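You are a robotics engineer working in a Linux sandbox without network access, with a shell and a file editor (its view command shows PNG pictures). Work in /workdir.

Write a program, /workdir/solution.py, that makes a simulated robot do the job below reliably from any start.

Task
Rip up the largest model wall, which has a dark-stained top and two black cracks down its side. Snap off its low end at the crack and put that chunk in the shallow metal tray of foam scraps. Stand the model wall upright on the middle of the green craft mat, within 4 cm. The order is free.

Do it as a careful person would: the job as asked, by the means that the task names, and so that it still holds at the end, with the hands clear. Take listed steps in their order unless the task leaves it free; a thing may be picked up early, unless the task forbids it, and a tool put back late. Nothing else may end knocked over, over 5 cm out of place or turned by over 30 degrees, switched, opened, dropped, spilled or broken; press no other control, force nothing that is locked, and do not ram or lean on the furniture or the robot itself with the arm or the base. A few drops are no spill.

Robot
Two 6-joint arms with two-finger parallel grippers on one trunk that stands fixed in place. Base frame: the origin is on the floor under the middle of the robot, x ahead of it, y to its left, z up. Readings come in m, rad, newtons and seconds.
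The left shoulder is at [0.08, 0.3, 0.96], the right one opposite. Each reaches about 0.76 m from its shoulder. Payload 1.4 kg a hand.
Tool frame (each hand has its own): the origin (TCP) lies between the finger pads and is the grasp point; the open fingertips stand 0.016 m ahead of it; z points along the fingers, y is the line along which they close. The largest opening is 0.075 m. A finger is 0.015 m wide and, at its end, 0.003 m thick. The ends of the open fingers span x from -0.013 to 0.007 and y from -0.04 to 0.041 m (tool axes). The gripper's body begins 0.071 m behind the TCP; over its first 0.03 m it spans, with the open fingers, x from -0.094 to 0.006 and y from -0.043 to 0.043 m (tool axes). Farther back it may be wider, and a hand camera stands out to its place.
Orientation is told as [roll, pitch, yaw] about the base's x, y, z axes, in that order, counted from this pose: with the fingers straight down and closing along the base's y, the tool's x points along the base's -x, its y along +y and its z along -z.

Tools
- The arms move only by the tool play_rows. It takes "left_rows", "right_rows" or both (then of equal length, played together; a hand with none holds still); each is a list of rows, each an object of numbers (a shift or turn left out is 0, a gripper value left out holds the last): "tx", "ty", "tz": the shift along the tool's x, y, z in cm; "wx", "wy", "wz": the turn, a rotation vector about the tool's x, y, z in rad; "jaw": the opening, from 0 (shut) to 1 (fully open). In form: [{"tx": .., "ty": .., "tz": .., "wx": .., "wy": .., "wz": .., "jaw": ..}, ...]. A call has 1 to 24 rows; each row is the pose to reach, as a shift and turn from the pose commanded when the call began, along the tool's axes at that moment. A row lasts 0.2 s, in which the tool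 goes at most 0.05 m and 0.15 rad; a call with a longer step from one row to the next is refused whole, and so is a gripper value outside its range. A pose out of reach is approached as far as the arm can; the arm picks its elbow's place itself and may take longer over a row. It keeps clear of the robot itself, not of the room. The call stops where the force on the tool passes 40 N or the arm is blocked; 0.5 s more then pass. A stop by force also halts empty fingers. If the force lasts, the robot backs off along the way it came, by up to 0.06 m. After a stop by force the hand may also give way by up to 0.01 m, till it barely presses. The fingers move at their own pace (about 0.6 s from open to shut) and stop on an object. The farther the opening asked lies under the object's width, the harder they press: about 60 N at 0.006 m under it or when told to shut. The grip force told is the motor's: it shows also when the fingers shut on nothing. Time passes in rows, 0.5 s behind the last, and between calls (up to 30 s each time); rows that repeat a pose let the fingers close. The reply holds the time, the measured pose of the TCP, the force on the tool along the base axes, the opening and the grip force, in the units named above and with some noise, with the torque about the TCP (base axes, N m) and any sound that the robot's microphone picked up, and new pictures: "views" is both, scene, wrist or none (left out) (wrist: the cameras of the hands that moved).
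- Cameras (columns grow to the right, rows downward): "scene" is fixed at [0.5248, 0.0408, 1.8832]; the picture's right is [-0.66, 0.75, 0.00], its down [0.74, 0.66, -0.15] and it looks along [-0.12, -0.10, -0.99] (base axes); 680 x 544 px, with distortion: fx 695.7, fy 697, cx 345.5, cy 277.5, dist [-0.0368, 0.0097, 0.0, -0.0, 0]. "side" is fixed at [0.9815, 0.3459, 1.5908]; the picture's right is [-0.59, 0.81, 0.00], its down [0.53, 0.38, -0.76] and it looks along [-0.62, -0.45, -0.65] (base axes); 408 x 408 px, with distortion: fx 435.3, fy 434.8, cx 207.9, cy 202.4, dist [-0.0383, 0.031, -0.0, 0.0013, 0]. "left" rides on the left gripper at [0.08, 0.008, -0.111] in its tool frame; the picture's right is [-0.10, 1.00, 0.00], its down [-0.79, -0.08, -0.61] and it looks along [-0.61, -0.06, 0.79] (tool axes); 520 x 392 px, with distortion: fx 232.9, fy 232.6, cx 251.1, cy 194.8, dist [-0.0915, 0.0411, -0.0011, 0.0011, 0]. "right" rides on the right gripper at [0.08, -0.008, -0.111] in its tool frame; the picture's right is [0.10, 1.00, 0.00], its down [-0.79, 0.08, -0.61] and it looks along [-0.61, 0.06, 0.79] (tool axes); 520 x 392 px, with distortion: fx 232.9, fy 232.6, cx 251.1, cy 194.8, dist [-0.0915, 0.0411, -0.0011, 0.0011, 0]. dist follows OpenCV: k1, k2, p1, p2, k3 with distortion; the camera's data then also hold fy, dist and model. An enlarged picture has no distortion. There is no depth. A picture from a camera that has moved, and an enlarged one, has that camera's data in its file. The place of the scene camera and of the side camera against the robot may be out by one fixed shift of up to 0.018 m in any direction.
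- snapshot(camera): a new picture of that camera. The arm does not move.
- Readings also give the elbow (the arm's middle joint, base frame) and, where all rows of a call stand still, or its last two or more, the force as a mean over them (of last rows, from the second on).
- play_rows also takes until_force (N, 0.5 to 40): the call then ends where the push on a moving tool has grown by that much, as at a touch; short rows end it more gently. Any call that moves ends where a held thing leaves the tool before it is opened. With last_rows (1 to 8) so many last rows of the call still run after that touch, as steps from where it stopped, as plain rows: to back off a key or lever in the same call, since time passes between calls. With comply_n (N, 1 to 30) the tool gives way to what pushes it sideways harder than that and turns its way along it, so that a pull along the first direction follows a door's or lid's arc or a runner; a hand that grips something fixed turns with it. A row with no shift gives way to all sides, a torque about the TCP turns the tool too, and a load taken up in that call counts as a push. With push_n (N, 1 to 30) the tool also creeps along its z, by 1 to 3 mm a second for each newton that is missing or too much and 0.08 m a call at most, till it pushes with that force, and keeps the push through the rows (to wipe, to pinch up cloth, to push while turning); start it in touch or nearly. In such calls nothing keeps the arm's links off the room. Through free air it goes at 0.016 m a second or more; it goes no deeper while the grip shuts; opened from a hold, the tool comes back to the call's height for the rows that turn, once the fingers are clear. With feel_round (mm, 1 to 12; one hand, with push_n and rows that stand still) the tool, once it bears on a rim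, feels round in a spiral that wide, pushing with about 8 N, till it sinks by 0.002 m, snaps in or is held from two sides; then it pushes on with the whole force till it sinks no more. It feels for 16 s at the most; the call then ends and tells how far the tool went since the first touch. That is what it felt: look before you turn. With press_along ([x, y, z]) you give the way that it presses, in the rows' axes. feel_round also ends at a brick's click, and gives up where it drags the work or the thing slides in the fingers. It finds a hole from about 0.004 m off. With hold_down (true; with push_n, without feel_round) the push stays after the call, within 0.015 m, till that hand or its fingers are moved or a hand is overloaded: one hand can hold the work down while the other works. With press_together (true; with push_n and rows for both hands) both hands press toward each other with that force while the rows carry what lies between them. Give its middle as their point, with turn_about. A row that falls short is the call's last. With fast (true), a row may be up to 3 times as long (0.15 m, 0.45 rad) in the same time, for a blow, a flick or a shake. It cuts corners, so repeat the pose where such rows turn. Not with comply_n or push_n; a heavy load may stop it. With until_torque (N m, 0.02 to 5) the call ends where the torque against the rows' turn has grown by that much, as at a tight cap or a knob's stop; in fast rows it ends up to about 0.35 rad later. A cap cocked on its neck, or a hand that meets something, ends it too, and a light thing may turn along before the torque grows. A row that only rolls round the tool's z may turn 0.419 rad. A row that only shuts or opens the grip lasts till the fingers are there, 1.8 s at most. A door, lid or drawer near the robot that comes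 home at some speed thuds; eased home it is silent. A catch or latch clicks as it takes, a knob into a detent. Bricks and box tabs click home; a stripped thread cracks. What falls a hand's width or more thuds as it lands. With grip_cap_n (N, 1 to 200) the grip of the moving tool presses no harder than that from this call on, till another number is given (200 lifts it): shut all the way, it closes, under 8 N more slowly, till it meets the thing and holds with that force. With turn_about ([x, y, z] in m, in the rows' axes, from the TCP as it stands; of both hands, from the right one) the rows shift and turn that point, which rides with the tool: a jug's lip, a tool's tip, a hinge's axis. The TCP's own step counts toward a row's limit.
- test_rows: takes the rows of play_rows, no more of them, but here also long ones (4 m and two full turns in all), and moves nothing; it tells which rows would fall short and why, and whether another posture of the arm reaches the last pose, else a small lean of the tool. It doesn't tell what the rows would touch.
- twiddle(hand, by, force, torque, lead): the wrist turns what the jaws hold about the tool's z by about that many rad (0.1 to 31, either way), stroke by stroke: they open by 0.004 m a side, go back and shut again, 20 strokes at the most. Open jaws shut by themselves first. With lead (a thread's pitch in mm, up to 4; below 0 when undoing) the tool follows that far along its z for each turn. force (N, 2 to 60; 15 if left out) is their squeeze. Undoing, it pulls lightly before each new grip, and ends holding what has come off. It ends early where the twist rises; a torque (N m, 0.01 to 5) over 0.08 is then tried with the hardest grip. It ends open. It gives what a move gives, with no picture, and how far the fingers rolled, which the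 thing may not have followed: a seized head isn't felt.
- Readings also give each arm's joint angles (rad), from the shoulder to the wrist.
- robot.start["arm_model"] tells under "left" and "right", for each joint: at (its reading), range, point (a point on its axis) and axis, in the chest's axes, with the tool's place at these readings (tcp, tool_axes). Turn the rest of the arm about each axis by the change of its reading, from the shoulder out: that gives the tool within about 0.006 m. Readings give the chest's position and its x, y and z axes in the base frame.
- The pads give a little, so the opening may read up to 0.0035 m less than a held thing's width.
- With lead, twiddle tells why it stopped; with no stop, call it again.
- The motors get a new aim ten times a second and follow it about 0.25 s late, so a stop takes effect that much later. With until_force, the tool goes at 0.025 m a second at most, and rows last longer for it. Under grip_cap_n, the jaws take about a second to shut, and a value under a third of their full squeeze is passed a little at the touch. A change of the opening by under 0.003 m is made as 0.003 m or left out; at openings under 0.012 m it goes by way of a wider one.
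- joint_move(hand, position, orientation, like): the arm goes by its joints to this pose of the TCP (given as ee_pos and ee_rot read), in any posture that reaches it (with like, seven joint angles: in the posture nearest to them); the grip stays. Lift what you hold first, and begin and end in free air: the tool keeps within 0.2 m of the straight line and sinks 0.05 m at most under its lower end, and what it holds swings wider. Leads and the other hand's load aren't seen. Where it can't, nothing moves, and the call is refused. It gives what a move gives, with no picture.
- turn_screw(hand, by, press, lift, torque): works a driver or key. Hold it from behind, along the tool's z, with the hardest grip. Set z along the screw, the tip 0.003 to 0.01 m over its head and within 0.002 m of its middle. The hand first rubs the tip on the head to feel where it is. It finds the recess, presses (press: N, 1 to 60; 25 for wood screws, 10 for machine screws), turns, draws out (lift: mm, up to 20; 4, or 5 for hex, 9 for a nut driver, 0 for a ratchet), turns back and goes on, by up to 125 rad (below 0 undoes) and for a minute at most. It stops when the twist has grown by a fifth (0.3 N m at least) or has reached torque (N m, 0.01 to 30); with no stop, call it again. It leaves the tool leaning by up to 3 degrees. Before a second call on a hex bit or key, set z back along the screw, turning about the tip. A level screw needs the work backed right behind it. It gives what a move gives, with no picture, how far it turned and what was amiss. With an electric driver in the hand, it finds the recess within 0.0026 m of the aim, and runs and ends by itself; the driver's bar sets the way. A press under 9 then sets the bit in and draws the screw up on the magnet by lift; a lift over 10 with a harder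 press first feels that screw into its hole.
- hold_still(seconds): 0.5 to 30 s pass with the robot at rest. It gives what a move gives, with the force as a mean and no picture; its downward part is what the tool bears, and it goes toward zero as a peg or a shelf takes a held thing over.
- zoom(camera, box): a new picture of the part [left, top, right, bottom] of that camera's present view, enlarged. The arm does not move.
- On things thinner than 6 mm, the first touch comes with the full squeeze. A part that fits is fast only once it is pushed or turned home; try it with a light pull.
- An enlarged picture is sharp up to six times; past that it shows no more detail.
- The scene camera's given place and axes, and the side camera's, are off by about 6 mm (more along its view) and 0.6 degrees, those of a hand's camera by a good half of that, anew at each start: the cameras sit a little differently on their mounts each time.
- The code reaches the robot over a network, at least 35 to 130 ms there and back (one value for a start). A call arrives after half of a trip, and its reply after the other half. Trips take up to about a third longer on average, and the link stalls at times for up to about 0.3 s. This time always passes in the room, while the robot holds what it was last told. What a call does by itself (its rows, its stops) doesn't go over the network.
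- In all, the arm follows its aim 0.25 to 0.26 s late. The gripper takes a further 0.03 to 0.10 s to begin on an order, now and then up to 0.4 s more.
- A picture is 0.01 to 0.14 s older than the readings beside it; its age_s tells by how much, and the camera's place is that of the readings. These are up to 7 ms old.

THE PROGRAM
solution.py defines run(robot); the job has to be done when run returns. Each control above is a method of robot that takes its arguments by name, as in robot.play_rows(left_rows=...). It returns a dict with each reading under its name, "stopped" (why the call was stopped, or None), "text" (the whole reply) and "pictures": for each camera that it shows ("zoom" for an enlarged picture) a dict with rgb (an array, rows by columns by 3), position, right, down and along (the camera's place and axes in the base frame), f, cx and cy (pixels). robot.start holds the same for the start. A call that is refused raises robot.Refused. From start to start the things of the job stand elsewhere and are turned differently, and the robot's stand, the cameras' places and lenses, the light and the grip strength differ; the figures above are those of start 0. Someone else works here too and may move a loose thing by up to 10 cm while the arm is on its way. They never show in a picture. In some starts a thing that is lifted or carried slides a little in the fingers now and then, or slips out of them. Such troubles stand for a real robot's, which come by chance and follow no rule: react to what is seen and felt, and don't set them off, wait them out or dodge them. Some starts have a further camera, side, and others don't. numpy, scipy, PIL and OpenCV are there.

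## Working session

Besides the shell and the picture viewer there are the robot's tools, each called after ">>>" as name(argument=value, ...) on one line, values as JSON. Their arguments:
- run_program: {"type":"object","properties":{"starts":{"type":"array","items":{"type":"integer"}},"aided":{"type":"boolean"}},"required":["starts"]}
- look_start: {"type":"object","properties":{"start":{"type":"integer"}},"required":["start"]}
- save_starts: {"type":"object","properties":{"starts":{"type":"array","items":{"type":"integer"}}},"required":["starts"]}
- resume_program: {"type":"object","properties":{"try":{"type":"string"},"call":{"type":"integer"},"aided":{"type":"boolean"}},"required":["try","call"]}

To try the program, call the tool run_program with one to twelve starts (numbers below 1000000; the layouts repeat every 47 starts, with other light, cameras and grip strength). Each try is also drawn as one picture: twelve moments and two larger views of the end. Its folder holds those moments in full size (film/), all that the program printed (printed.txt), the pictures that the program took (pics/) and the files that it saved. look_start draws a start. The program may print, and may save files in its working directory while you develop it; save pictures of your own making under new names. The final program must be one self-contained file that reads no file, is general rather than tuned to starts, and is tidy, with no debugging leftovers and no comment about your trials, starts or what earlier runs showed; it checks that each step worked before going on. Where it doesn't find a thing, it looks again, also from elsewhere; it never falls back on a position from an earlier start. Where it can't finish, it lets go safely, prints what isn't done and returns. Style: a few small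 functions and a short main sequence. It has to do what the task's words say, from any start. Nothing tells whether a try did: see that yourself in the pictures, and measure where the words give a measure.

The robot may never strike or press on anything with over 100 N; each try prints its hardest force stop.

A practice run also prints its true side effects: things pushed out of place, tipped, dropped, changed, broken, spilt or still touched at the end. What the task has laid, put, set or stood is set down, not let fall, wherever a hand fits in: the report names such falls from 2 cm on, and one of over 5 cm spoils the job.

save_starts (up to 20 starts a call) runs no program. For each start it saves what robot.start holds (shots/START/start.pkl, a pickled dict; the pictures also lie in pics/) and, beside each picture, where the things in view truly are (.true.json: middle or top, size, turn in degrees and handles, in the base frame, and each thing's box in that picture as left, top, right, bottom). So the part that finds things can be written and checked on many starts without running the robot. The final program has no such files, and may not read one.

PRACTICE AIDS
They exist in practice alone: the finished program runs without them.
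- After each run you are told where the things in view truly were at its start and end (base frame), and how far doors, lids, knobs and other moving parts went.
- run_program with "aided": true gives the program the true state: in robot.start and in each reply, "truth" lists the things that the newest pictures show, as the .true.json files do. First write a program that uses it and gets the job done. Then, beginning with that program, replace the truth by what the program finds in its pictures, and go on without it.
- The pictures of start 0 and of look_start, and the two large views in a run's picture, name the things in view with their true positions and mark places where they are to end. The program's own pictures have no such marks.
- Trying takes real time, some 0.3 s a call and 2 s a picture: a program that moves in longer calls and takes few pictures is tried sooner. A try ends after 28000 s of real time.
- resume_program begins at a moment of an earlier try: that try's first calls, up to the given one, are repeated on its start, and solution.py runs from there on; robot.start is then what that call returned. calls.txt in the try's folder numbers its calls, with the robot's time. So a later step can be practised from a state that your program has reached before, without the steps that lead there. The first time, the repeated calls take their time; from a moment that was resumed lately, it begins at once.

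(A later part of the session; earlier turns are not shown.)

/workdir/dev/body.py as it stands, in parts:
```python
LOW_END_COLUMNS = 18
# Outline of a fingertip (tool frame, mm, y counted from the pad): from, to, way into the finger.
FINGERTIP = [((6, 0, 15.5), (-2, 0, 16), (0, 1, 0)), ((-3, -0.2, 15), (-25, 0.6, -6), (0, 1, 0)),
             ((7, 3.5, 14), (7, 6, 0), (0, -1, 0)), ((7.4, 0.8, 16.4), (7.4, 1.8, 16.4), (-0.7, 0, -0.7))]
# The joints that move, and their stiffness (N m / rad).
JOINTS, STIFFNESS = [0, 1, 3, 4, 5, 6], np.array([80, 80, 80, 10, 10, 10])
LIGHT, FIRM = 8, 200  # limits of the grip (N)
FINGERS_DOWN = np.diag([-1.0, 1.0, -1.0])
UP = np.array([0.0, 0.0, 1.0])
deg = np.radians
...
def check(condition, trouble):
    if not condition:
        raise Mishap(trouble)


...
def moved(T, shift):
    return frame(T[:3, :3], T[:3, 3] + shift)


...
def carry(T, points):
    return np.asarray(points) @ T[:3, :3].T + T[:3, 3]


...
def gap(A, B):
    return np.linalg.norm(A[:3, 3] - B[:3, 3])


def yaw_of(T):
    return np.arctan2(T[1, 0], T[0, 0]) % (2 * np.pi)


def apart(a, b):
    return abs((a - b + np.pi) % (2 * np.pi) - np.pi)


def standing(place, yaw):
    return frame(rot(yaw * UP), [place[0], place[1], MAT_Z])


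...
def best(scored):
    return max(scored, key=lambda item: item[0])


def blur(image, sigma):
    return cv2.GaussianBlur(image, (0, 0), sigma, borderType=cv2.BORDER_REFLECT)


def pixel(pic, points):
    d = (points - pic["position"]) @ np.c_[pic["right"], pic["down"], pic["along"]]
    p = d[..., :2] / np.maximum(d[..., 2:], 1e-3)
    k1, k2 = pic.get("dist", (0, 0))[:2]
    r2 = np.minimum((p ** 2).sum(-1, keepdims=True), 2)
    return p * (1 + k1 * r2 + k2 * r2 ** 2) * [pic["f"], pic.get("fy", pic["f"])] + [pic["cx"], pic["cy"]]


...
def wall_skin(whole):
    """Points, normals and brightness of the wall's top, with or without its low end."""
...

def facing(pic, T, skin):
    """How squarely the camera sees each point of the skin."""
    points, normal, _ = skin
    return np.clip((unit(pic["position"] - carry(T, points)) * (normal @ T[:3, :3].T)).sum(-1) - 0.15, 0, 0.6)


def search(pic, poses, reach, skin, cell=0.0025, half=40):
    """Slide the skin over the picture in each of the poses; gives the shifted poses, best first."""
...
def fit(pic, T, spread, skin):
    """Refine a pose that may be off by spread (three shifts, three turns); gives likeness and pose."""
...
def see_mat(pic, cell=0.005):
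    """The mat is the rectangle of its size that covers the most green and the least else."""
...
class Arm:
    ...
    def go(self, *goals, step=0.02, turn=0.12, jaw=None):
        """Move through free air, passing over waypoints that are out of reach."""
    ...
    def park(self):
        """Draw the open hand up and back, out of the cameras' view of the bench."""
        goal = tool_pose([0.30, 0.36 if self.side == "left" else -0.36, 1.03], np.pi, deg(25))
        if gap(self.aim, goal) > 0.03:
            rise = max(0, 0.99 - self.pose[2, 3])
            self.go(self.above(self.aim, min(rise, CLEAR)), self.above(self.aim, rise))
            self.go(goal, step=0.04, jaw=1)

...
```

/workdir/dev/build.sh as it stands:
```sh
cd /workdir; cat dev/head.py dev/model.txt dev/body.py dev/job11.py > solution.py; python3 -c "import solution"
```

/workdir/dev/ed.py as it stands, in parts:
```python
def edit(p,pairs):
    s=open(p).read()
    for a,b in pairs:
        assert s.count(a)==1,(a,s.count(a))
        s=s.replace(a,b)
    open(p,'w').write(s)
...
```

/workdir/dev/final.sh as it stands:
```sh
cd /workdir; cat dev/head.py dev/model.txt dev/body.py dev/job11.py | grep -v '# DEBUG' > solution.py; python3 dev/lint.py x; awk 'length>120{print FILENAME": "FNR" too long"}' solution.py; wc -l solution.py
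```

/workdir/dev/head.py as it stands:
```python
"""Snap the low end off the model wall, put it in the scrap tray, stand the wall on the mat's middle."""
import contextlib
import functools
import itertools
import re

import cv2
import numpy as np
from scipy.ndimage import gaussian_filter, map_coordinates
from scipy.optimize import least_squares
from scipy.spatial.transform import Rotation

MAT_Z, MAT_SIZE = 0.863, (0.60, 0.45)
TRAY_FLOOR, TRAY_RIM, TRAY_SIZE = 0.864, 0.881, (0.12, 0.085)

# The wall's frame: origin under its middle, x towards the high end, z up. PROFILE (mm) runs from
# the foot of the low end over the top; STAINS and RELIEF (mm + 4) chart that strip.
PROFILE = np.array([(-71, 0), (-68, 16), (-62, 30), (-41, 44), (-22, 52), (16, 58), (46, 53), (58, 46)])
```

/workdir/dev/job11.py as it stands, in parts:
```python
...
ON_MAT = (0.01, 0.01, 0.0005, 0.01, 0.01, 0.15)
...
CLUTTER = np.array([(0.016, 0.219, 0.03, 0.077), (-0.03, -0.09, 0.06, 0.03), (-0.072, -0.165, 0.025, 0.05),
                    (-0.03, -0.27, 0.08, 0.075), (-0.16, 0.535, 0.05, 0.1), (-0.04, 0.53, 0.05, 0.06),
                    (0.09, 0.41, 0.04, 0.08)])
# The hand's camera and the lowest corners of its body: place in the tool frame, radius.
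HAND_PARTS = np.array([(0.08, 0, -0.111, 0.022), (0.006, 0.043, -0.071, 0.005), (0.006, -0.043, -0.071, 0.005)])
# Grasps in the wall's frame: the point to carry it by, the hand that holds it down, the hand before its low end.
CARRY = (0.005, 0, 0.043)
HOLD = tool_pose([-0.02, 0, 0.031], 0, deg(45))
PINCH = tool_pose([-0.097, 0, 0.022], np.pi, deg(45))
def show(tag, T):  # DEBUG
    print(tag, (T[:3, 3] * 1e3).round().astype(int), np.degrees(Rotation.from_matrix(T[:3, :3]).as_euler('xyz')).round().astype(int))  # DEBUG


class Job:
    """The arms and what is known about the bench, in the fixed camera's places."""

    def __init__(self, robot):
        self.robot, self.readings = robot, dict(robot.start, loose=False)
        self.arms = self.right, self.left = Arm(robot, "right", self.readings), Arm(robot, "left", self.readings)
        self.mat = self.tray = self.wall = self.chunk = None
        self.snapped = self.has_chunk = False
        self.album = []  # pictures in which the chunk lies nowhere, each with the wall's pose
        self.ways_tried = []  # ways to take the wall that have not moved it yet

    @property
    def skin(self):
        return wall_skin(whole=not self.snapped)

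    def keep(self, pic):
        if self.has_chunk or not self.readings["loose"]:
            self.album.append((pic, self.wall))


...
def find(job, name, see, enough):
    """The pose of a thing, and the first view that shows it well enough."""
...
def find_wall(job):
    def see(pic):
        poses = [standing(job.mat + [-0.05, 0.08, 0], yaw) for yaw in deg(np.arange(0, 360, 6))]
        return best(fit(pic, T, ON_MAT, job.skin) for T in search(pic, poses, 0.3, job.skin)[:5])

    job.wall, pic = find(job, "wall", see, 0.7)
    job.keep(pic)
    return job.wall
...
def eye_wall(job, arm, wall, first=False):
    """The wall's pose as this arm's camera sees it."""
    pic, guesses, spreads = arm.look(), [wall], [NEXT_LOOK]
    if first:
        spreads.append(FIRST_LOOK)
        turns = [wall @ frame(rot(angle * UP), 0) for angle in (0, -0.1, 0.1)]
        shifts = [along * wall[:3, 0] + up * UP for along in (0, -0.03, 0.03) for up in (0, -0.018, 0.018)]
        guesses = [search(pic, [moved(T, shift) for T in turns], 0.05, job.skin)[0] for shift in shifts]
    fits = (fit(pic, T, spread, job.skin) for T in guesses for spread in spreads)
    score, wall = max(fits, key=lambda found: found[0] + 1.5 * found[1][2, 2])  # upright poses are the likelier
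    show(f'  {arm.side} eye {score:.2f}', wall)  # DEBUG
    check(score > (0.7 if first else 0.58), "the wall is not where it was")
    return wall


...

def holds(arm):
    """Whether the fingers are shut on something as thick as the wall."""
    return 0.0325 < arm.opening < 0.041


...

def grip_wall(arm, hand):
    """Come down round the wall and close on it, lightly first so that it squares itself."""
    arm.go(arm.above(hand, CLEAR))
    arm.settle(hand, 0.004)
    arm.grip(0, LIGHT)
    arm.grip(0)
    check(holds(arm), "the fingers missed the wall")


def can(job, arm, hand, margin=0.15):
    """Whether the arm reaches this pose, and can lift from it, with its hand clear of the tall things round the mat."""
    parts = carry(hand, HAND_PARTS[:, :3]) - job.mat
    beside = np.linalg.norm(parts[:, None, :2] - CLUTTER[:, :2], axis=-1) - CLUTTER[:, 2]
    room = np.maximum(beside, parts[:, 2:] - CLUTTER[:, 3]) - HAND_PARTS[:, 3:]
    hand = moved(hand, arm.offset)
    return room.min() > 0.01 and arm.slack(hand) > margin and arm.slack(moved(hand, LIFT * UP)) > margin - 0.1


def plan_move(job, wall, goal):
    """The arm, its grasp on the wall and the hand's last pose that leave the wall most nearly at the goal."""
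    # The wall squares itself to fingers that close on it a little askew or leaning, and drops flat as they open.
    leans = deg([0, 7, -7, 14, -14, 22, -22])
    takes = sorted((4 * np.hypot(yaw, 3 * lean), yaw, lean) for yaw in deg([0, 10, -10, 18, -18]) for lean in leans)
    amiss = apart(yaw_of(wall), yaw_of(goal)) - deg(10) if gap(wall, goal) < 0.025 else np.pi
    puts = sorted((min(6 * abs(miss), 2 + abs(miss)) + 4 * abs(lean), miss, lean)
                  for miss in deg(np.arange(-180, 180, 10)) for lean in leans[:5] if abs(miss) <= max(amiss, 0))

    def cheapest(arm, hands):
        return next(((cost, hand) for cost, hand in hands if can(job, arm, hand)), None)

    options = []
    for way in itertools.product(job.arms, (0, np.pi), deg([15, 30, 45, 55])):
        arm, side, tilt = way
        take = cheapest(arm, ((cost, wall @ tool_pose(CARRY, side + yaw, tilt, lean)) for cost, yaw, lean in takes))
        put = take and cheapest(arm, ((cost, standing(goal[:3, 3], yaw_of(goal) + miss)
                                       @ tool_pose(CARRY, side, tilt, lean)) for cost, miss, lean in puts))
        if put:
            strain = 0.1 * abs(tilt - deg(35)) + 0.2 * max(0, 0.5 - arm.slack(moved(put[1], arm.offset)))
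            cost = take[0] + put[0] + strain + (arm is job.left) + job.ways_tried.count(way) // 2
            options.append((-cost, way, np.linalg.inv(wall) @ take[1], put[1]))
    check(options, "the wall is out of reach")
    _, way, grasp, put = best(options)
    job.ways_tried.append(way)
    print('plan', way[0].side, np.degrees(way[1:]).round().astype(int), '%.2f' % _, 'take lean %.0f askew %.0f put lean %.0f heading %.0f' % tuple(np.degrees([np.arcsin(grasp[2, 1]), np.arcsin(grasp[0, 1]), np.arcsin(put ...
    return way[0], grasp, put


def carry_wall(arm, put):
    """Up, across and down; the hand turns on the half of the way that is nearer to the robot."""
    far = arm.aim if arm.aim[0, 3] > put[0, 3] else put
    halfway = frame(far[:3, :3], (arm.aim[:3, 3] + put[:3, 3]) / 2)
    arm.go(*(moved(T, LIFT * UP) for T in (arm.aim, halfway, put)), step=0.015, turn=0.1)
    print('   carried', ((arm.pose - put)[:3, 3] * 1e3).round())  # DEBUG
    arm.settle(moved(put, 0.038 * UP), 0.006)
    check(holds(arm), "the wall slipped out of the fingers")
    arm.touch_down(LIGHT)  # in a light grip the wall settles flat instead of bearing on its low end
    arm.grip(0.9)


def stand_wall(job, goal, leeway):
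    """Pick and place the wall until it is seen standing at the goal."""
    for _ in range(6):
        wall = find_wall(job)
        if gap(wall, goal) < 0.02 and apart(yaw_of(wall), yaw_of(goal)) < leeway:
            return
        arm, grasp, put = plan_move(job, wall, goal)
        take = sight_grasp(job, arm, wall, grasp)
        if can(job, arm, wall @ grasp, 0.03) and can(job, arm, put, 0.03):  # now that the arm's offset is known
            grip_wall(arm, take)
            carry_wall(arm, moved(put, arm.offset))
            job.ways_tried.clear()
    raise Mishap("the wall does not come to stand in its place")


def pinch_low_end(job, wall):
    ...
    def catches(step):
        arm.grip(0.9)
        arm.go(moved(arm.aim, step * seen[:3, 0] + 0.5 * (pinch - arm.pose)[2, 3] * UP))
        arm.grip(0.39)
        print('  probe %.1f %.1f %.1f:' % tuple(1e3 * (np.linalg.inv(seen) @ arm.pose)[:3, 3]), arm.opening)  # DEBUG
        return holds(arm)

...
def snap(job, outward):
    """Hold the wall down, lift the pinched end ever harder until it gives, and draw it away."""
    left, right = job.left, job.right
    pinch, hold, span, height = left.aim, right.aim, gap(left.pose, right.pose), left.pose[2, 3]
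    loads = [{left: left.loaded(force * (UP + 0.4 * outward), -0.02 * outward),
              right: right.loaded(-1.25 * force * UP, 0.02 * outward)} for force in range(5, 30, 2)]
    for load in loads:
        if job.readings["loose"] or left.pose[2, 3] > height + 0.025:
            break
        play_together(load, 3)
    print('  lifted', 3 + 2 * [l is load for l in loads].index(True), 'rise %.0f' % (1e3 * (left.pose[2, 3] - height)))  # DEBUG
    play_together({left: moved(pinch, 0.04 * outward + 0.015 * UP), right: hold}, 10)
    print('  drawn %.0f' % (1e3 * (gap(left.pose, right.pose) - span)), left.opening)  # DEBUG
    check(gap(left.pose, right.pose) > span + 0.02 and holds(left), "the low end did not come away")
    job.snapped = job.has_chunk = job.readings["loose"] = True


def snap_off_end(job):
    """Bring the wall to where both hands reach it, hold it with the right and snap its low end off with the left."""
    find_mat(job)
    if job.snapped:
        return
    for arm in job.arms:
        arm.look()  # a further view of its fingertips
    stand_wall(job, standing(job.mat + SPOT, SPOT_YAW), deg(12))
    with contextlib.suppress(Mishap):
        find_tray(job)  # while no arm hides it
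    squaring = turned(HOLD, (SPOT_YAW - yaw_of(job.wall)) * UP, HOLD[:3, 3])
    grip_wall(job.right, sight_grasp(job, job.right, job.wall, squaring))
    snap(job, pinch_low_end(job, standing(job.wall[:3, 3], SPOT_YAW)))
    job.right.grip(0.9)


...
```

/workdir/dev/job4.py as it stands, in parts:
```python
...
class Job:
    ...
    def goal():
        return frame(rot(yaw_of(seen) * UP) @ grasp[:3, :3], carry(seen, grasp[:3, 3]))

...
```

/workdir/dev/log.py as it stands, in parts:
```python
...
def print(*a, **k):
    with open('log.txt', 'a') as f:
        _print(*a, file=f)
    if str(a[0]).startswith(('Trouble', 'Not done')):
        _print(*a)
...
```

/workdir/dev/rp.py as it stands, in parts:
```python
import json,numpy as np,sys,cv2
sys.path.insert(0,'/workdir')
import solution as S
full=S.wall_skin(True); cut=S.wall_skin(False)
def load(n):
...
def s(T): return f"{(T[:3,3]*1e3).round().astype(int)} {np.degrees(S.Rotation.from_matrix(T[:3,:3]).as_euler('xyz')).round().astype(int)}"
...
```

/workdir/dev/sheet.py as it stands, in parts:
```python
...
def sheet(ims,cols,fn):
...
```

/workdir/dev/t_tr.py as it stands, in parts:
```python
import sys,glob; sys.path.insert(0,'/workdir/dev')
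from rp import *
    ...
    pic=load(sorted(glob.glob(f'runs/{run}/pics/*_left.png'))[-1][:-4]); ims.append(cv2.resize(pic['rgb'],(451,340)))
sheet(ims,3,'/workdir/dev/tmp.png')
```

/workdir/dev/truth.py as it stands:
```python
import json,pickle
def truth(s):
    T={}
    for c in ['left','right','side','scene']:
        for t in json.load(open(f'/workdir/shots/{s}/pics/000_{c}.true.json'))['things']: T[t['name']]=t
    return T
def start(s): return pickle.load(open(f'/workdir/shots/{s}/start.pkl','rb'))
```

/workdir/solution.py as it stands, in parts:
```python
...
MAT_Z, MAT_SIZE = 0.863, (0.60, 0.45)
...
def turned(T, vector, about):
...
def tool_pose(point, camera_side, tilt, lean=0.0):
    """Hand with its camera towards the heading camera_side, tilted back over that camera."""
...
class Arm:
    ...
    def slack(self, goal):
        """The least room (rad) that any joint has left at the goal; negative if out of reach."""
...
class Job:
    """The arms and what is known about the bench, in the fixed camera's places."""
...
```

```bash
cd /workdir && sh dev/build.sh && cat > dev/sides2.py <<'E'
import sys; sys.path.insert(0,'/workdir/dev')
from rp import *
import pickle
from sheet import sheet
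V,C=pickle.load(open('/workdir/dev/reg.pkl','rb'))
print(len(V))
def samp(p,T,X):
    x=X@T[:3,:3].T+T[:3,3]; uv=(x[...,:2]/x[...,2:]*p['f']+[p['cx'],p['cy']]).astype(np.float32)
    return cv2.remap(p['rgb'],uv[...,0],uv[...,1],cv2.INTER_CUBIC).astype(np.float32)
xs=np.arange(-85,75,0.25)/1e3; zs=np.arange(75,-8,-0.25)/1e3
out=[]
for sgn,y in ((1,0.0185),(-1,-0.0185)):
    X=np.stack(np.broadcast_arrays(xs[None,:],y,zs[:,None]),-1)
    sc=[]
    for (p,W),T in zip(V,C):
        o=np.linalg.inv(T)[:3,3]-[0,0,0.03]; sc.append(sgn*o[1]/np.linalg.norm(o))
    idx=np.argsort(sc)[::-1][:6]; print(idx,np.array(sc)[idx].round(2))
    ims=[samp(V[i][0],C[i],X) for i in idx]; ims=[i/i[120:280,160:480].mean()*100 for i in ims]
    for im in (ims[0],np.mean(ims,0)):
        im=np.clip(im,0,255).astype(np.uint8).copy()
        for x in range(-80,80,10): cv2.line(im,((x+85)*4,0),((x+85)*4,8),(255,255,0)); cv2.putText(im,str(x),((x+85)*4,20),0,0.4,(255,255,0))
        for z in range(0,80,10): cv2.line(im,(0,(75-z)*4),(10,(75-z)*4),(255,255,0))
        out.append(im)
sheet(out,2,'/workdir/dev/tmp.png')
E
python3 dev/sides2.py
```

```text
58
[25  5 27 19 30 16] [0.77 0.75 0.72 0.64 0.61 0.56]
[ 9 33 10  0 32 38] [0.66 0.63 0.43 0.43 0.42 0.41]
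```

View /workdir/dev/tmp.png

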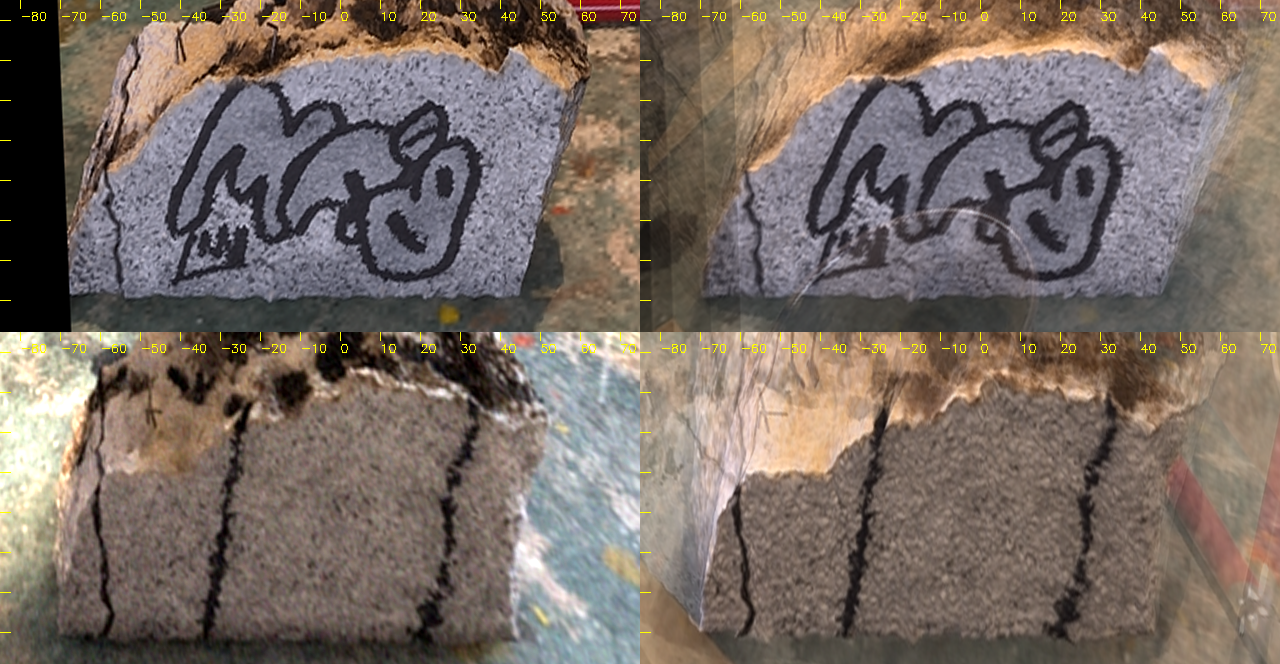

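```bash
cd /workdir && cat > dev/t_side.py <<'E'
import sys; sys.path.insert(0,'/workdir/dev')
from rp import *
from sheet import sheet
import functools,time
SIDES = {1: [(-70, 0, 43, 0, 45, 38, 50, 52, 33, 58, 5, 63, -28, 50, -38, 39, -70, 39),
             (-34, 0, -25, 54), (20, 0, 26, 15, 27, 40, 33, 58)],
         -1: [(-70, 0, 45, 0, 58, 51, 43, 60, 10, 60, -34, 53, -70, 18),
              (15, 41, 0, 43, -5, 48, -12, 41, -16, 52, -25, 53, -42, 22, -38, 16, -25, 36, -25, 26, -20, 29, -19, 16,
               -12, 16, -13, 24, -9, 36, 0, 43), (-12, 16, -2, 23, 3, 14, 3, 30), (-37, 14, -40, 5, -24, 9, -24, 18),
              (5, 26, 20, 29, 16, 43, 23, 48, 26, 38, 34, 36, 30, 12, 24, 6, 10, 6, 5, 14, 5, 26), (14, 20, 20, 12)]}
@functools.cache
def side_skin(way,dark=-1.0):
    outline, *lines = (np.reshape(line, (-1, 2)) + (56, 8) for line in SIDES[way])
    shade = cv2.polylines(cv2.fillPoly(np.zeros((78, 120)), [outline], 1), lines, False, dark, 2)
    z, x = np.mgrid[-8:70:2, -56:64:2]
    return np.stack([x, way * (z - 30), 0 * x + 36], -1) / 1000, S.UP, S.blur(shade, 1)[::2, ::2]
def see(pic,near,skin):
    poses = [S.standing(near, yaw) for yaw in S.deg(np.arange(0, 360, 6))]
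    return sorted((S.fit(pic, T, S.ON_MAT, skin) for T in S.search(pic, poses, 0.3, skin)[:5]),key=lambda f:-f[0])
def mark(pic,T,way):
    im=pic['rgb'].copy(); k=3
    im=cv2.resize(im,None,fx=k,fy=k,interpolation=cv2.INTER_CUBIC)
    for l in SIDES[way]:
        p=np.reshape(l,(-1,2)); P=S.pixel(pic,S.carry(T,np.c_[p[:,0],way*(p[:,1]-30),0*p[:,0]+36]/1000))*k+(k-1)/2
        cv2.polylines(im,[P.round().astype(np.int32)],False,(0,255,255),1)
    c=(S.pixel(pic,S.carry(T,[0,0,0.036]))*k).astype(int)
    return cv2.getRectSubPix(im,(320,320),(float(c[0]),float(c[1])))
if __name__=='__main__':
    ims=[]
    for n in ['075_start144/pics/183_scene','075_start144/pics/184_side','075_start144/pics/186_right','075_start144/pics/190_left',
          '071_start136/pics/177_scene','071_start136/pics/178_side','071_start136/pics/180_right','071_start136/pics/184_left',
          '071_start126/pics/163_scene','071_start126/pics/164_side','071_start126/pics/166_right','071_start126/pics/171_left']:
        pic=load('runs/'+n)
        if 'scene' in n: near=S.see_mat(pic)[1][:3,3]+[-0.05,0.08,0]
        t=time.time()
        r=see(pic,near,side_skin(1)); g=see(pic,near,side_skin(-1))
        print(n,'%.2f'%r[0][0],s(r[0][1]),'| others',['%.2f'%a for a,T in r if S.gap(T,r[0][1])>0.01 or S.apart(S.yaw_of(T),S.yaw_of(r[0][1]))>0.2],'| graffiti %.2f'%g[0][0],'%.1fs'%(time.time()-t))
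        ims.append(mark(pic,r[0][1],1))
    sheet(ims,4,'dev/tmp.png')
E
python3 dev/t_side.py
```

```text
075_start144/pics/183_scene 0.78 [ 515 -201  863] [  0   0 -89] | others ['0.49', '0.49'] | graffiti 0.36 1.9s
075_start144/pics/184_side 0.68 [ 504 -200  863] [  0   1 -89] | others ['0.49', '0.44'] | graffiti 0.36 2.0s
075_start144/pics/186_right 0.44 [ 502 -334  863] [  1   3 114] | others ['0.25', '0.10', '0.00'] | graffiti 0.22 1.8s
075_start144/pics/190_left 0.40 [356 -15 862] [  -2   -2 -177] | others ['0.00', '0.00', '0.00', '0.00'] | graffiti 0.21 1.4s
071_start136/pics/177_scene 0.74 [435 -89 863] [   0    0 -110] | others ['0.44', '0.39', '0.34'] | graffiti 0.37 1.8s
071_start136/pics/178_side 0.71 [432 -93 863] [   0    1 -110] | others ['0.50', '0.28'] | graffiti 0.32 1.9s
071_start136/pics/180_right 0.16 [1007  -74  863] [  3  -1 -86] | others ['0.14', '0.05', '0.04', '0.01'] | graffiti 0.33 2.0s
071_start136/pics/184_left 0.00 [46588 -6544   863] [ 0  0 54] | others ['0.00', '0.00', '0.00', '0.00'] | graffiti 0.36 1.2s
071_start126/pics/163_scene 0.68 [ 495 -116  862] [  1  -1 128] | others ['0.44', '0.43', '0.41'] | graffiti 0.31 1.9s
071_start126/pics/164_side 0.43 [ 328 -346  863] [ -1  -1 -88] | others ['0.36', '0.30', '0.08', '0.05'] | graffiti 0.36 2.0s
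071_start126/pics/166_right 0.18 [ 745 -179  863] [ -2   6 -90] | others ['0.00', '0.00'] | graffiti 0.30 1.6s
071_start126/pics/171_left 0.00 [-19208   1621    863] [   0    0 -132] | others ['0.00', '0.00', '0.00', '0.00'] | graffiti 0.31 1.3s
```

View /workdir/dev/tmp.png

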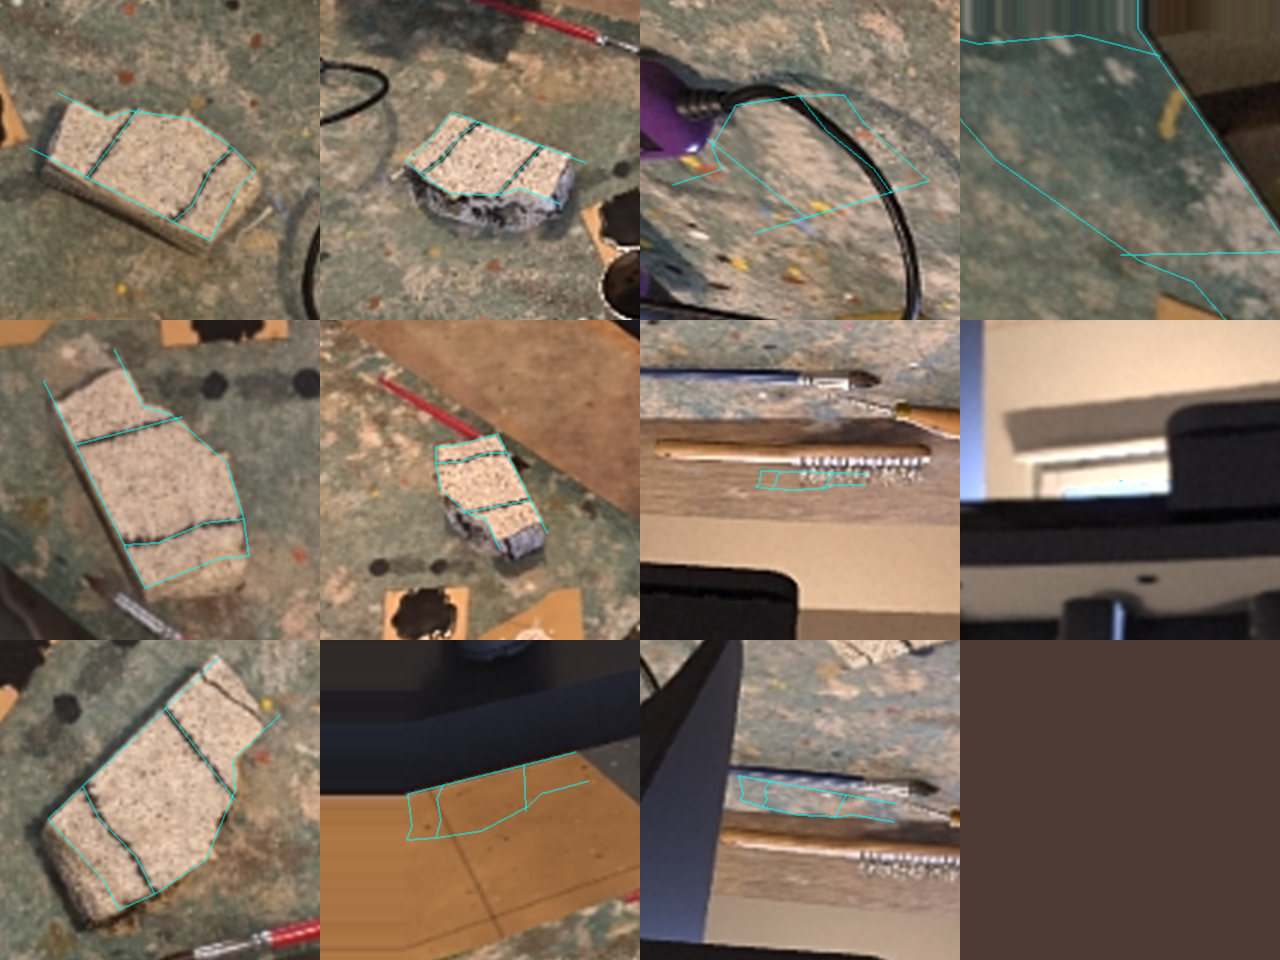

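```bash
cd /workdir && cat > dev/t_roll.py <<'E'
import sys; sys.path.insert(0,'/workdir/dev')
from rp import *
from truth import truth,start
from solution import *
class R: pass
mats=np.array([truth(k)['middle of the craft mat']['top'] for k in range(47)])
print(mats.min(0),mats.max(0)); print(np.percentile(mats[:,0],[10,25,50,75,90]))
r=R(); r.start=start(0); job=Job(r)
print(job.right.low.round(2),job.right.high.round(2))
ROLL=deg(72)
for mat in [(0.55,-0.25),(0.55,-0.12),(0.68,-0.25),(0.68,-0.12)]:
  job.mat=np.r_[mat,MAT_Z]
  for arm in job.arms:
    for side in (0,np.pi):
      out=[]
      for tilt in deg([0,15,30]):
        row=[]
        for head in deg([-60,-40,-20,0,20,40,60]):
            put=standing(job.mat+[-0.08,0.05,0],head-np.pi/2)@turned(np.eye(4),[ROLL,0,0],np.array([0,-0.03,0]))@tool_pose((0.005,0,0.036),side,tilt)
            row.append('%4.1f'%arm.slack(put))
        out.append(' '.join(row))
      print(mat,arm.side[0],int(side),' | '.join(out))
E
python3 dev/t_roll.py
```

```text
[ 0.562 -0.254  0.863] [ 0.662 -0.154  0.863]
[0.562 0.562 0.612 0.637 0.662]
[-2.58 -1.54  0.03 -1.54  0.03 -2.06] [3.02 2.06 3.05 1.54 3.11 2.06]
(0.55, -0.25) r 0 -1.0  0.3  0.3 -0.0 -0.2 -0.1 -1.0 |  0.3  0.4  0.1 -0.1 -0.2 -1.0 -1.0 |  0.4  0.2 -0.1 -0.2 -0.1 -1.0 -1.0
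(0.55, -0.25) r 3 -1.0 -1.0 -0.0 -0.2 -0.1  0.2  0.3 | -1.0 -1.0 -1.0 -0.1 -0.2  0.0  0.3 | -1.0 -1.0 -1.0  0.0 -0.2 -0.1  0.1
(0.55, -0.25) l 0  0.6  0.4  0.2 -1.0 -1.0 -1.0 -1.0 |  0.6  0.4  0.1 -1.0 -1.0 -1.0 -1.0 |  0.5  0.3 -1.0 -1.0 -1.0 -1.0 -1.0
(0.55, -0.25) l 3  0.4  0.6  0.8  0.2 -1.0 -1.0 -1.0 |  0.4  0.6  0.7  0.7 -1.0 -1.0 -1.0 |  0.3  0.5  0.7  0.8  0.6 -1.0 -1.0
(0.55, -0.12) r 0 -1.0  0.1  0.4  0.4  0.1  0.0  0.1 | -1.0  0.3  0.5  0.2  0.0  0.1 -1.0 |  0.2  0.5  0.3  0.1  0.0  0.2 -1.0
(0.55, -0.12) r 3 -1.0 -1.0 -1.0  0.1  0.0  0.1  0.4 | -1.0 -1.0 -1.0 -1.0  0.0  0.0  0.2 | -1.0 -1.0 -1.0 -1.0  0.1  0.0  0.1
(0.55, -0.12) l 0  0.6  0.4  0.3  0.0 -1.0 -1.0 -1.0 |  0.4  0.4  0.2 -1.0 -1.0 -1.0 -1.0 |  0.4  0.4 -1.0 -1.0 -1.0 -1.0 -1.0
(0.55, -0.12) l 3  0.4  0.4  0.6  0.5  0.3 -1.0 -1.0 |  0.3  0.4  0.5  0.8  0.4 -1.0 -1.0 |  0.1  0.4  0.4  0.6  0.7  0.4 -1.0
(0.68, -0.25) r 0 -1.0  0.4  0.7  0.5  0.4  0.2 -1.0 |  0.3  0.6  0.5  0.4  0.4  0.1 -1.0 |  0.5  0.7  0.4  0.3  0.3 -1.0 -1.0
(0.68, -0.25) r 3 -1.0 -1.0  0.2  0.3  0.5  0.7  0.4 | -1.0 -1.0  0.0  0.4  0.4  0.6  0.6 | -1.0 -1.0 -1.0  0.3  0.3  0.4  0.7
(0.68, -0.25) l 0  0.6  0.5  0.3  0.1 -1.0 -1.0 -1.0 |  0.6  0.5  0.3 -1.0 -1.0 -1.0 -1.0 |  0.6  0.4  0.1 -1.0 -1.0 -1.0 -1.0
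(0.68, -0.25) l 3  0.4  0.5  0.6 -1.0 -1.0 -1.0 -1.0 |  0.3  0.5  0.7  0.2 -1.0 -1.0 -1.0 |  0.2  0.5  0.6  0.7 -1.0 -1.0 -1.0
(0.68, -0.12) r 0 -1.0 -1.0  0.5  0.7  0.5  0.4  0.1 | -1.0  0.4  0.8  0.6  0.5  0.3 -1.0 |  0.4  0.7  0.7  0.5  0.5  0.2 -1.0
(0.68, -0.12) r 3 -1.0 -1.0  0.0  0.3  0.5  0.7  0.6 | -1.0 -1.0 -1.0  0.2  0.5  0.6  0.8 | -1.0 -1.0 -1.0 -1.0  0.4  0.5  0.7
(0.68, -0.12) l 0  0.7  0.6  0.4  0.2 -1.0 -1.0 -1.0 |  0.7  0.5  0.3  0.0 -1.0 -1.0 -1.0 |  0.7  0.5  0.2 -1.0 -1.0 -1.0 -1.0
(0.68, -0.12) l 3  0.3  0.5  0.6  0.7 -1.0 -1.0 -1.0 |  0.2  0.4  0.6  0.8  0.6 -1.0 -1.0 | -1.0  0.4  0.6  0.7  0.9  0.3 -1.0
```

```bash
cd /workdir && cat dev/ed.py && cp dev/job11.py dev/job12.py && cp dev/body.py dev/body_v8.py && cp dev/head.py dev/head_v8.py && sed -i 's/job11/job12/' dev/build.sh dev/final.sh && python3 - <<'E'
import sys; sys.path.insert(0,'dev')
from ed import *
edit('dev/head.py',[("LOW_END_COLUMNS = 18\n",'''LOW_END_COLUMNS = 18
# The side that is up when the wall lies with its top towards +y or -y: its outline, then its black lines (x, z in mm).
SIDES = {1: [(-70, 0, 43, 0, 45, 38, 50, 52, 33, 58, 5, 63, -28, 50, -38, 39, -70, 39),
             (-34, 0, -25, 54), (20, 0, 26, 15, 27, 40, 33, 58)],
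         -1: [(-70, 0, 45, 0, 58, 51, 43, 60, 10, 60, -34, 53, -70, 18),
              (15, 41, 0, 43, -5, 48, -12, 41, -16, 52, -25, 53, -42, 22, -38, 16, -25, 36, -25, 26, -20, 29, -19, 16,
               -12, 16, -13, 24, -9, 36, 0, 43), (-12, 16, -2, 23, 3, 14, 3, 30), (-37, 14, -40, 5, -24, 9, -24, 18),
              (5, 26, 20, 29, 16, 43, 23, 48, 26, 38, 34, 36, 30, 12, 24, 6, 10, 6, 5, 14, 5, 26), (14, 20, 20, 12)]}
''')])
edit('dev/body.py',[('''def facing(pic, T, skin):''','''@functools.cache
def side_skin(way):
    """The same for the upper side of the fallen wall, in a frame that stays level under its middle."""
    outline, *lines = (np.reshape(line, (-1, 2)) + (56, 8) for line in SIDES[way])
    shade = cv2.polylines(cv2.fillPoly(np.zeros((78, 120)), [outline], 1), lines, False, -1, 2)
    z, x = np.mgrid[-8:70:2, -56:64:2]
    return np.stack([x, way * (z - 30), np.full_like(x, 36)], -1) / 1000, UP, blur(shade, 1)[::2, ::2]


def facing(pic, T, skin):'''),
('''        if gap(self.aim, goal) > 0.03:
            rise''','''        if abs(self.aim[2, 1]) > 0.7:  # a hand on its side backs out before it is righted
            back = moved(self.aim, -0.05 * self.aim[:3, 2])
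            self.go(back, tool_pose(back[:3, 3] + 0.06 * UP, yaw_of(back), deg(25)))
        if gap(self.aim, goal) > 0.03:
            rise''')])
edit('dev/job12.py',[
('''# The hand's camera and the lowest corners of its body: place in the tool frame, radius.
HAND_PARTS = np.array([(0.08, 0, -0.111, 0.022), (0.006, 0.043, -0.071, 0.005), (0.006, -0.043, -0.071, 0.005)])
# Grasps in the wall's frame: the point to carry it by, the hand that holds it down, the hand before its low end.
CARRY = (0.005, 0, 0.043)
''','''# The hand's camera, its wrist and the corners of its body: place in the tool frame, radius.
HAND_PARTS = np.array([(0.08, 0, -0.111, 0.022), (-0.044, 0, -0.18, 0.045),
                       *itertools.product((0.006, -0.094), (0.043, -0.043), [-0.071], [0.005])])
# Grasps in the wall's frame: points to carry it by, the hand that holds it down, the hand before its low end.
CARRY, CARRY_FALLEN = (0.005, 0, 0.043), (0.005, 0, 0.034)
'''),
('''        self.snapped = self.has_chunk = False
''','''        self.snapped = self.has_chunk = False
        self.fallen = 0  # if the wall lies on its side: the way along its y in which its top points
'''),
("        return wall_skin(whole=not self.snapped)","        return side_skin(self.fallen) if self.fallen else wall_skin(whole=not self.snapped)"),
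('''        return best(fit(pic, T, ON_MAT, job.skin) for T in search(pic, poses, 0.3, job.skin)[:5])

    job.wall, pic = find(job, "wall", see, 0.7)
''','''        for job.fallen in (0, 1, -1):
            score, wall = best(fit(pic, T, ON_MAT, job.skin) for T in search(pic, poses, 0.3, job.skin)[:5])
            print('   fallen', job.fallen, '%.2f' % score)  # DEBUG
            if score > job.likeness:
                return 1, wall
        return 0, wall

    job.wall, pic = find(job, "wall", see, 0)
'''),
('''    def keep(self, pic):''','''    @property
    def likeness(self):
        """How well a picture has to agree with the skin."""
        return 0.6 if self.fallen else 0.7

    def keep(self, pic):'''),
("check(score > (0.7 if first else 0.58),","check(score > job.likeness - (0 if first else 0.12),"),
('''def holds(arm):
    """Whether the fingers are shut on something as thick as the wall."""
    return 0.0325 < arm.opening < 0.041
''','''def holds(job, arm):
    """Whether the fingers are shut on something as thick as the wall, or as wide as it is when fallen."""
    return 0.052 < arm.opening < 0.067 if job.fallen else 0.0325 < arm.opening < 0.041
'''),
("def grip_wall(arm, hand):","def grip_wall(job, arm, hand):"),
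('check(holds(arm), "the fingers missed the wall")','print("   gripped", arm.opening)  # DEBUG\n    check(holds(job, arm), "the fingers missed the wall")'),
('''    """Whether the arm reaches this pose, and can lift from it, with its hand clear of the tall things round the mat."""''',
 '''    """Whether the arm reaches this pose, and can lift from it, with its hand clear of the bench and what is on it."""'''),
("np.maximum(beside, parts[:, 2:] - CLUTTER[:, 3]) - HAND_PARTS[:, 3:]","np.minimum(np.maximum(beside, parts[:, 2:] - CLUTTER[:, 3]), parts[:, 2:]) - HAND_PARTS[:, 3:]"),
("def carry_wall(arm, put):","def carry_wall(job, arm, put):"),
('check(holds(arm), "the wall slipped','check(holds(job, arm), "the wall slipped'),
("        return holds(arm)","        return holds(job, arm)"),
("and holds(left),","and holds(job, left),"),
("grip_wall(arm, take)","grip_wall(job, arm, take)"),
("carry_wall(arm, moved(put","carry_wall(job, arm, moved(put"),
("grip_wall(job.right, sight","grip_wall(job, job.right, sight"),
('''        if gap(wall, goal) < 0.02 and apart''','''        if not job.fallen and gap(wall, goal) < 0.02 and apart'''),
("plan_move(job, wall, goal)\n        take =","plan_move(job, wall, ends_rolled(job) if job.fallen else ends_near(wall, goal))\n        take ="),
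])
s=open('dev/job12.py').read()
a=s.index('def plan_move('); b=s.index('            strain =')
s=s[:a]+'''def ends_near(wall, goal):
    """Poses in which to leave the wall at the goal or turned further towards it, each with its cost."""
    amiss = apart(yaw_of(wall), yaw_of(goal)) - deg(10) if gap(wall, goal) < 0.025 else np.pi
    return [(min(6 * abs(miss), 2 + abs(miss)) + 4 * abs(lean), standing(goal[:3, 3], yaw_of(goal) + miss), lean)
            for miss in deg(np.arange(-180, 180, 10)) for lean in LEANS[:5] if abs(miss) <= max(amiss, 0)]


def ends_rolled(job):
    """The same for the fallen wall: rolled back past its balance, its foot towards the robot; else brought nearer."""
    rolled = turned(np.eye(4), [job.fallen * deg(72), 0, 0], np.array([0, -job.fallen * 0.03, 0]))
    return [(cost + abs(turn) + 4 * x, standing(job.mat + [x, 0.05, 0], turn - job.fallen * np.pi / 2) @ T, 0)
            for cost, T in ((0, rolled), (3, np.eye(4))) for x in (-0.08, -0.02, 0.03)
            for turn in deg(np.arange(-60, 61, 15))]


def plan_move(job, wall, ends):
    """The arm, its grasp on the wall and the hand's last pose that leave the wall at the cheapest of these ends."""
    takes = sorted((4 * np.hypot(yaw, 3 * lean), yaw, lean) for yaw in ASKEW for lean in LEANS)
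    ends, point, options = sorted(ends, key=lambda end: end[0]), CARRY_FALLEN if job.fallen else CARRY, []

    def cheapest(arm, hands):
        return next(((cost, hand) for cost, hand in hands if can(job, arm, hand)), None)

    for way in itertools.product(job.arms, (0, np.pi), deg([15, 30, 45, 55])):
        arm, side, tilt = way
        take = cheapest(arm, ((cost, wall @ tool_pose(point, side + yaw, tilt, lean)) for cost, yaw, lean in takes))
        put = take and cheapest(arm, ((cost, T @ tool_pose(point, side, tilt, lean)) for cost, T, lean in ends))
        if put:
'''+s[b:]
s=s.replace('''def show(tag, T):''','''# The wall squares itself to fingers that close on it a little askew or leaning, and drops flat as they open.
ASKEW, LEANS = deg([0, 10, -10, 18, -18]), deg([0, 7, -7, 14, -14, 22, -22])
def show(tag, T):''',1)
open('dev/job12.py','w').write(s)
E
sh dev/build.sh; cat dev/t_sim.py
```

```text
def edit(p,pairs):
    s=open(p).read()
    for a,b in pairs:
        assert s.count(a)==1,(a,s.count(a))
        s=s.replace(a,b)
    open(p,'w').write(s)
def between(p,a,b,new):
    s=open(p).read(); i=s.index(a); j=s.index(b,i)
    open(p,'w').write(s[:i]+new+s[j:])
import os; os.environ['OMP_NUM_THREADS']='1'
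import sys; sys.path.insert(0,'/workdir/dev')
from rp import *
import pickle,types,time,glob,collections,multiprocessing as mp
start=pickle.load(open('shots/0/start.pkl','rb'))
def one(a):
    i,seed=a; rng=np.random.default_rng(seed*100+i); log=[]
    S.print=lambda *a: log.append(' '.join(str(x) for x in a[1:]))
    t=json.load(open(glob.glob(f'shots/{i}/pics/*scene.true.json')[0])); th=t if isinstance(t,list) else t.get('things',t)
    job=S.Job(types.SimpleNamespace(start=start))
    for o in th:
        if 'middle of' in o['name']: job.mat=np.r_[(o.get('top') or o.get('middle'))[:2],.863]
        if o['name']=='model wall': wall=S.standing(o['centre'],np.radians(o['yaw']))
    off={a:rng.normal(0,.011,3)+[.005,0,.004] for a in job.arms}
    t0=time.time(); moves=0
    for goal,lee in ((S.standing(job.mat+S.SPOT,S.SPOT_YAW),np.radians(12)),(S.standing(job.mat+S.MIDDLE,np.pi),np.pi)):
        for k in range(8):
            if S.gap(wall,goal)<.02 and S.apart(S.yaw_of(wall),S.yaw_of(goal))<lee: break
            try: arm,grasp,put=S.plan_move(job,wall,goal)
            except S.Mishap as e: return i,seed,99,log+[str(e)],0
            arm.offset=off[arm]
            if S.can(job,arm,wall@grasp,.03) and S.can(job,arm,put,.03):
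                side=job.ways_tried[-1][1]; job.ways_tried.clear(); moves+=1
                y=np.arctan2(-put[0,1],put[1,1])+np.pi
                wall=S.standing(put[:3,3]+rng.normal(0,.003,3),y-side+rng.normal(0,.04))
            else: log[-1]+=' (dropped)'
        else: return i,seed,98,log,0
    return i,seed,moves,log,(time.time()-t0)/len(log)
with mp.Pool(2) as P: res=P.map(one,[(i,s) for s in range(int(sys.argv[1])) for i in range(47)],1)
print(collections.Counter(r[2] for r in res),'s/plan',np.mean([r[4] for r in res]),max(r[4] for r in res))
for r in res:
    if r[2]>3 or any('take lean 22' in l or 'take lean -22' in l for l in r[3]): print(r[0],r[1],r[2],*r[3],sep='\n    ')
import re
print(collections.Counter(re.search(r'take lean -?(\d+) askew -?(\d+) put lean -?(\d+)',l).groups() for r in res for l in r[3] if 'take' in l and 'dropped' not in l))Traceback (most recent call last):
  File "<stdin>", line 3, in <module>
  File "/workdir/dev/ed.py", line 4, in edit
    assert s.count(a)==1,(a,s.count(a))
           ^^^^^^^^^^^^^
AssertionError: ('LOW_END_COLUMNS = 18\n', 0)
```

```bash
cd /workdir && grep -n "LOW_END_COLUMNS\|^PROFILE\|^STAINS\|^RELIEF" dev/head.py dev/body.py dev/model.txt; tail -3 dev/head.py; head -8 dev/body.py
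```

```text
dev/head.py:18:PROFILE = np.array([(-71, 0), (-68, 16), (-62, 30), (-41, 44), (-22, 52), (16, 58), (46, 53), (58, 46)])
dev/body.py:1:LOW_END_COLUMNS = 18
dev/body.py:144:    first = 0 if whole else LOW_END_COLUMNS
dev/model.txt:1:STAINS = """
dev/model.txt:21:RELIEF = """
# The wall's frame: origin under its middle, x towards the high end, z up. PROFILE (mm) runs from
# the foot of the low end over the top; STAINS and RELIEF (mm + 4) chart that strip.
PROFILE = np.array([(-71, 0), (-68, 16), (-62, 30), (-41, 44), (-22, 52), (16, 58), (46, 53), (58, 46)])
LOW_END_COLUMNS = 18
# Outline of a fingertip (tool frame, mm, y counted from the pad): from, to, way into the finger.
FINGERTIP = [((6, 0, 15.5), (-2, 0, 16), (0, 1, 0)), ((-3, -0.2, 15), (-25, 0.6, -6), (0, 1, 0)),
             ((7, 3.5, 14), (7, 6, 0), (0, -1, 0)), ((7.4, 0.8, 16.4), (7.4, 1.8, 16.4), (-0.7, 0, -0.7))]
# The joints that move, and their stiffness (N m / rad).
JOINTS, STIFFNESS = [0, 1, 3, 4, 5, 6], np.array([80, 80, 80, 10, 10, 10])
LIGHT, FIRM = 8, 200  # limits of the grip (N)
FINGERS_DOWN = np.diag([-1.0, 1.0, -1.0])
```

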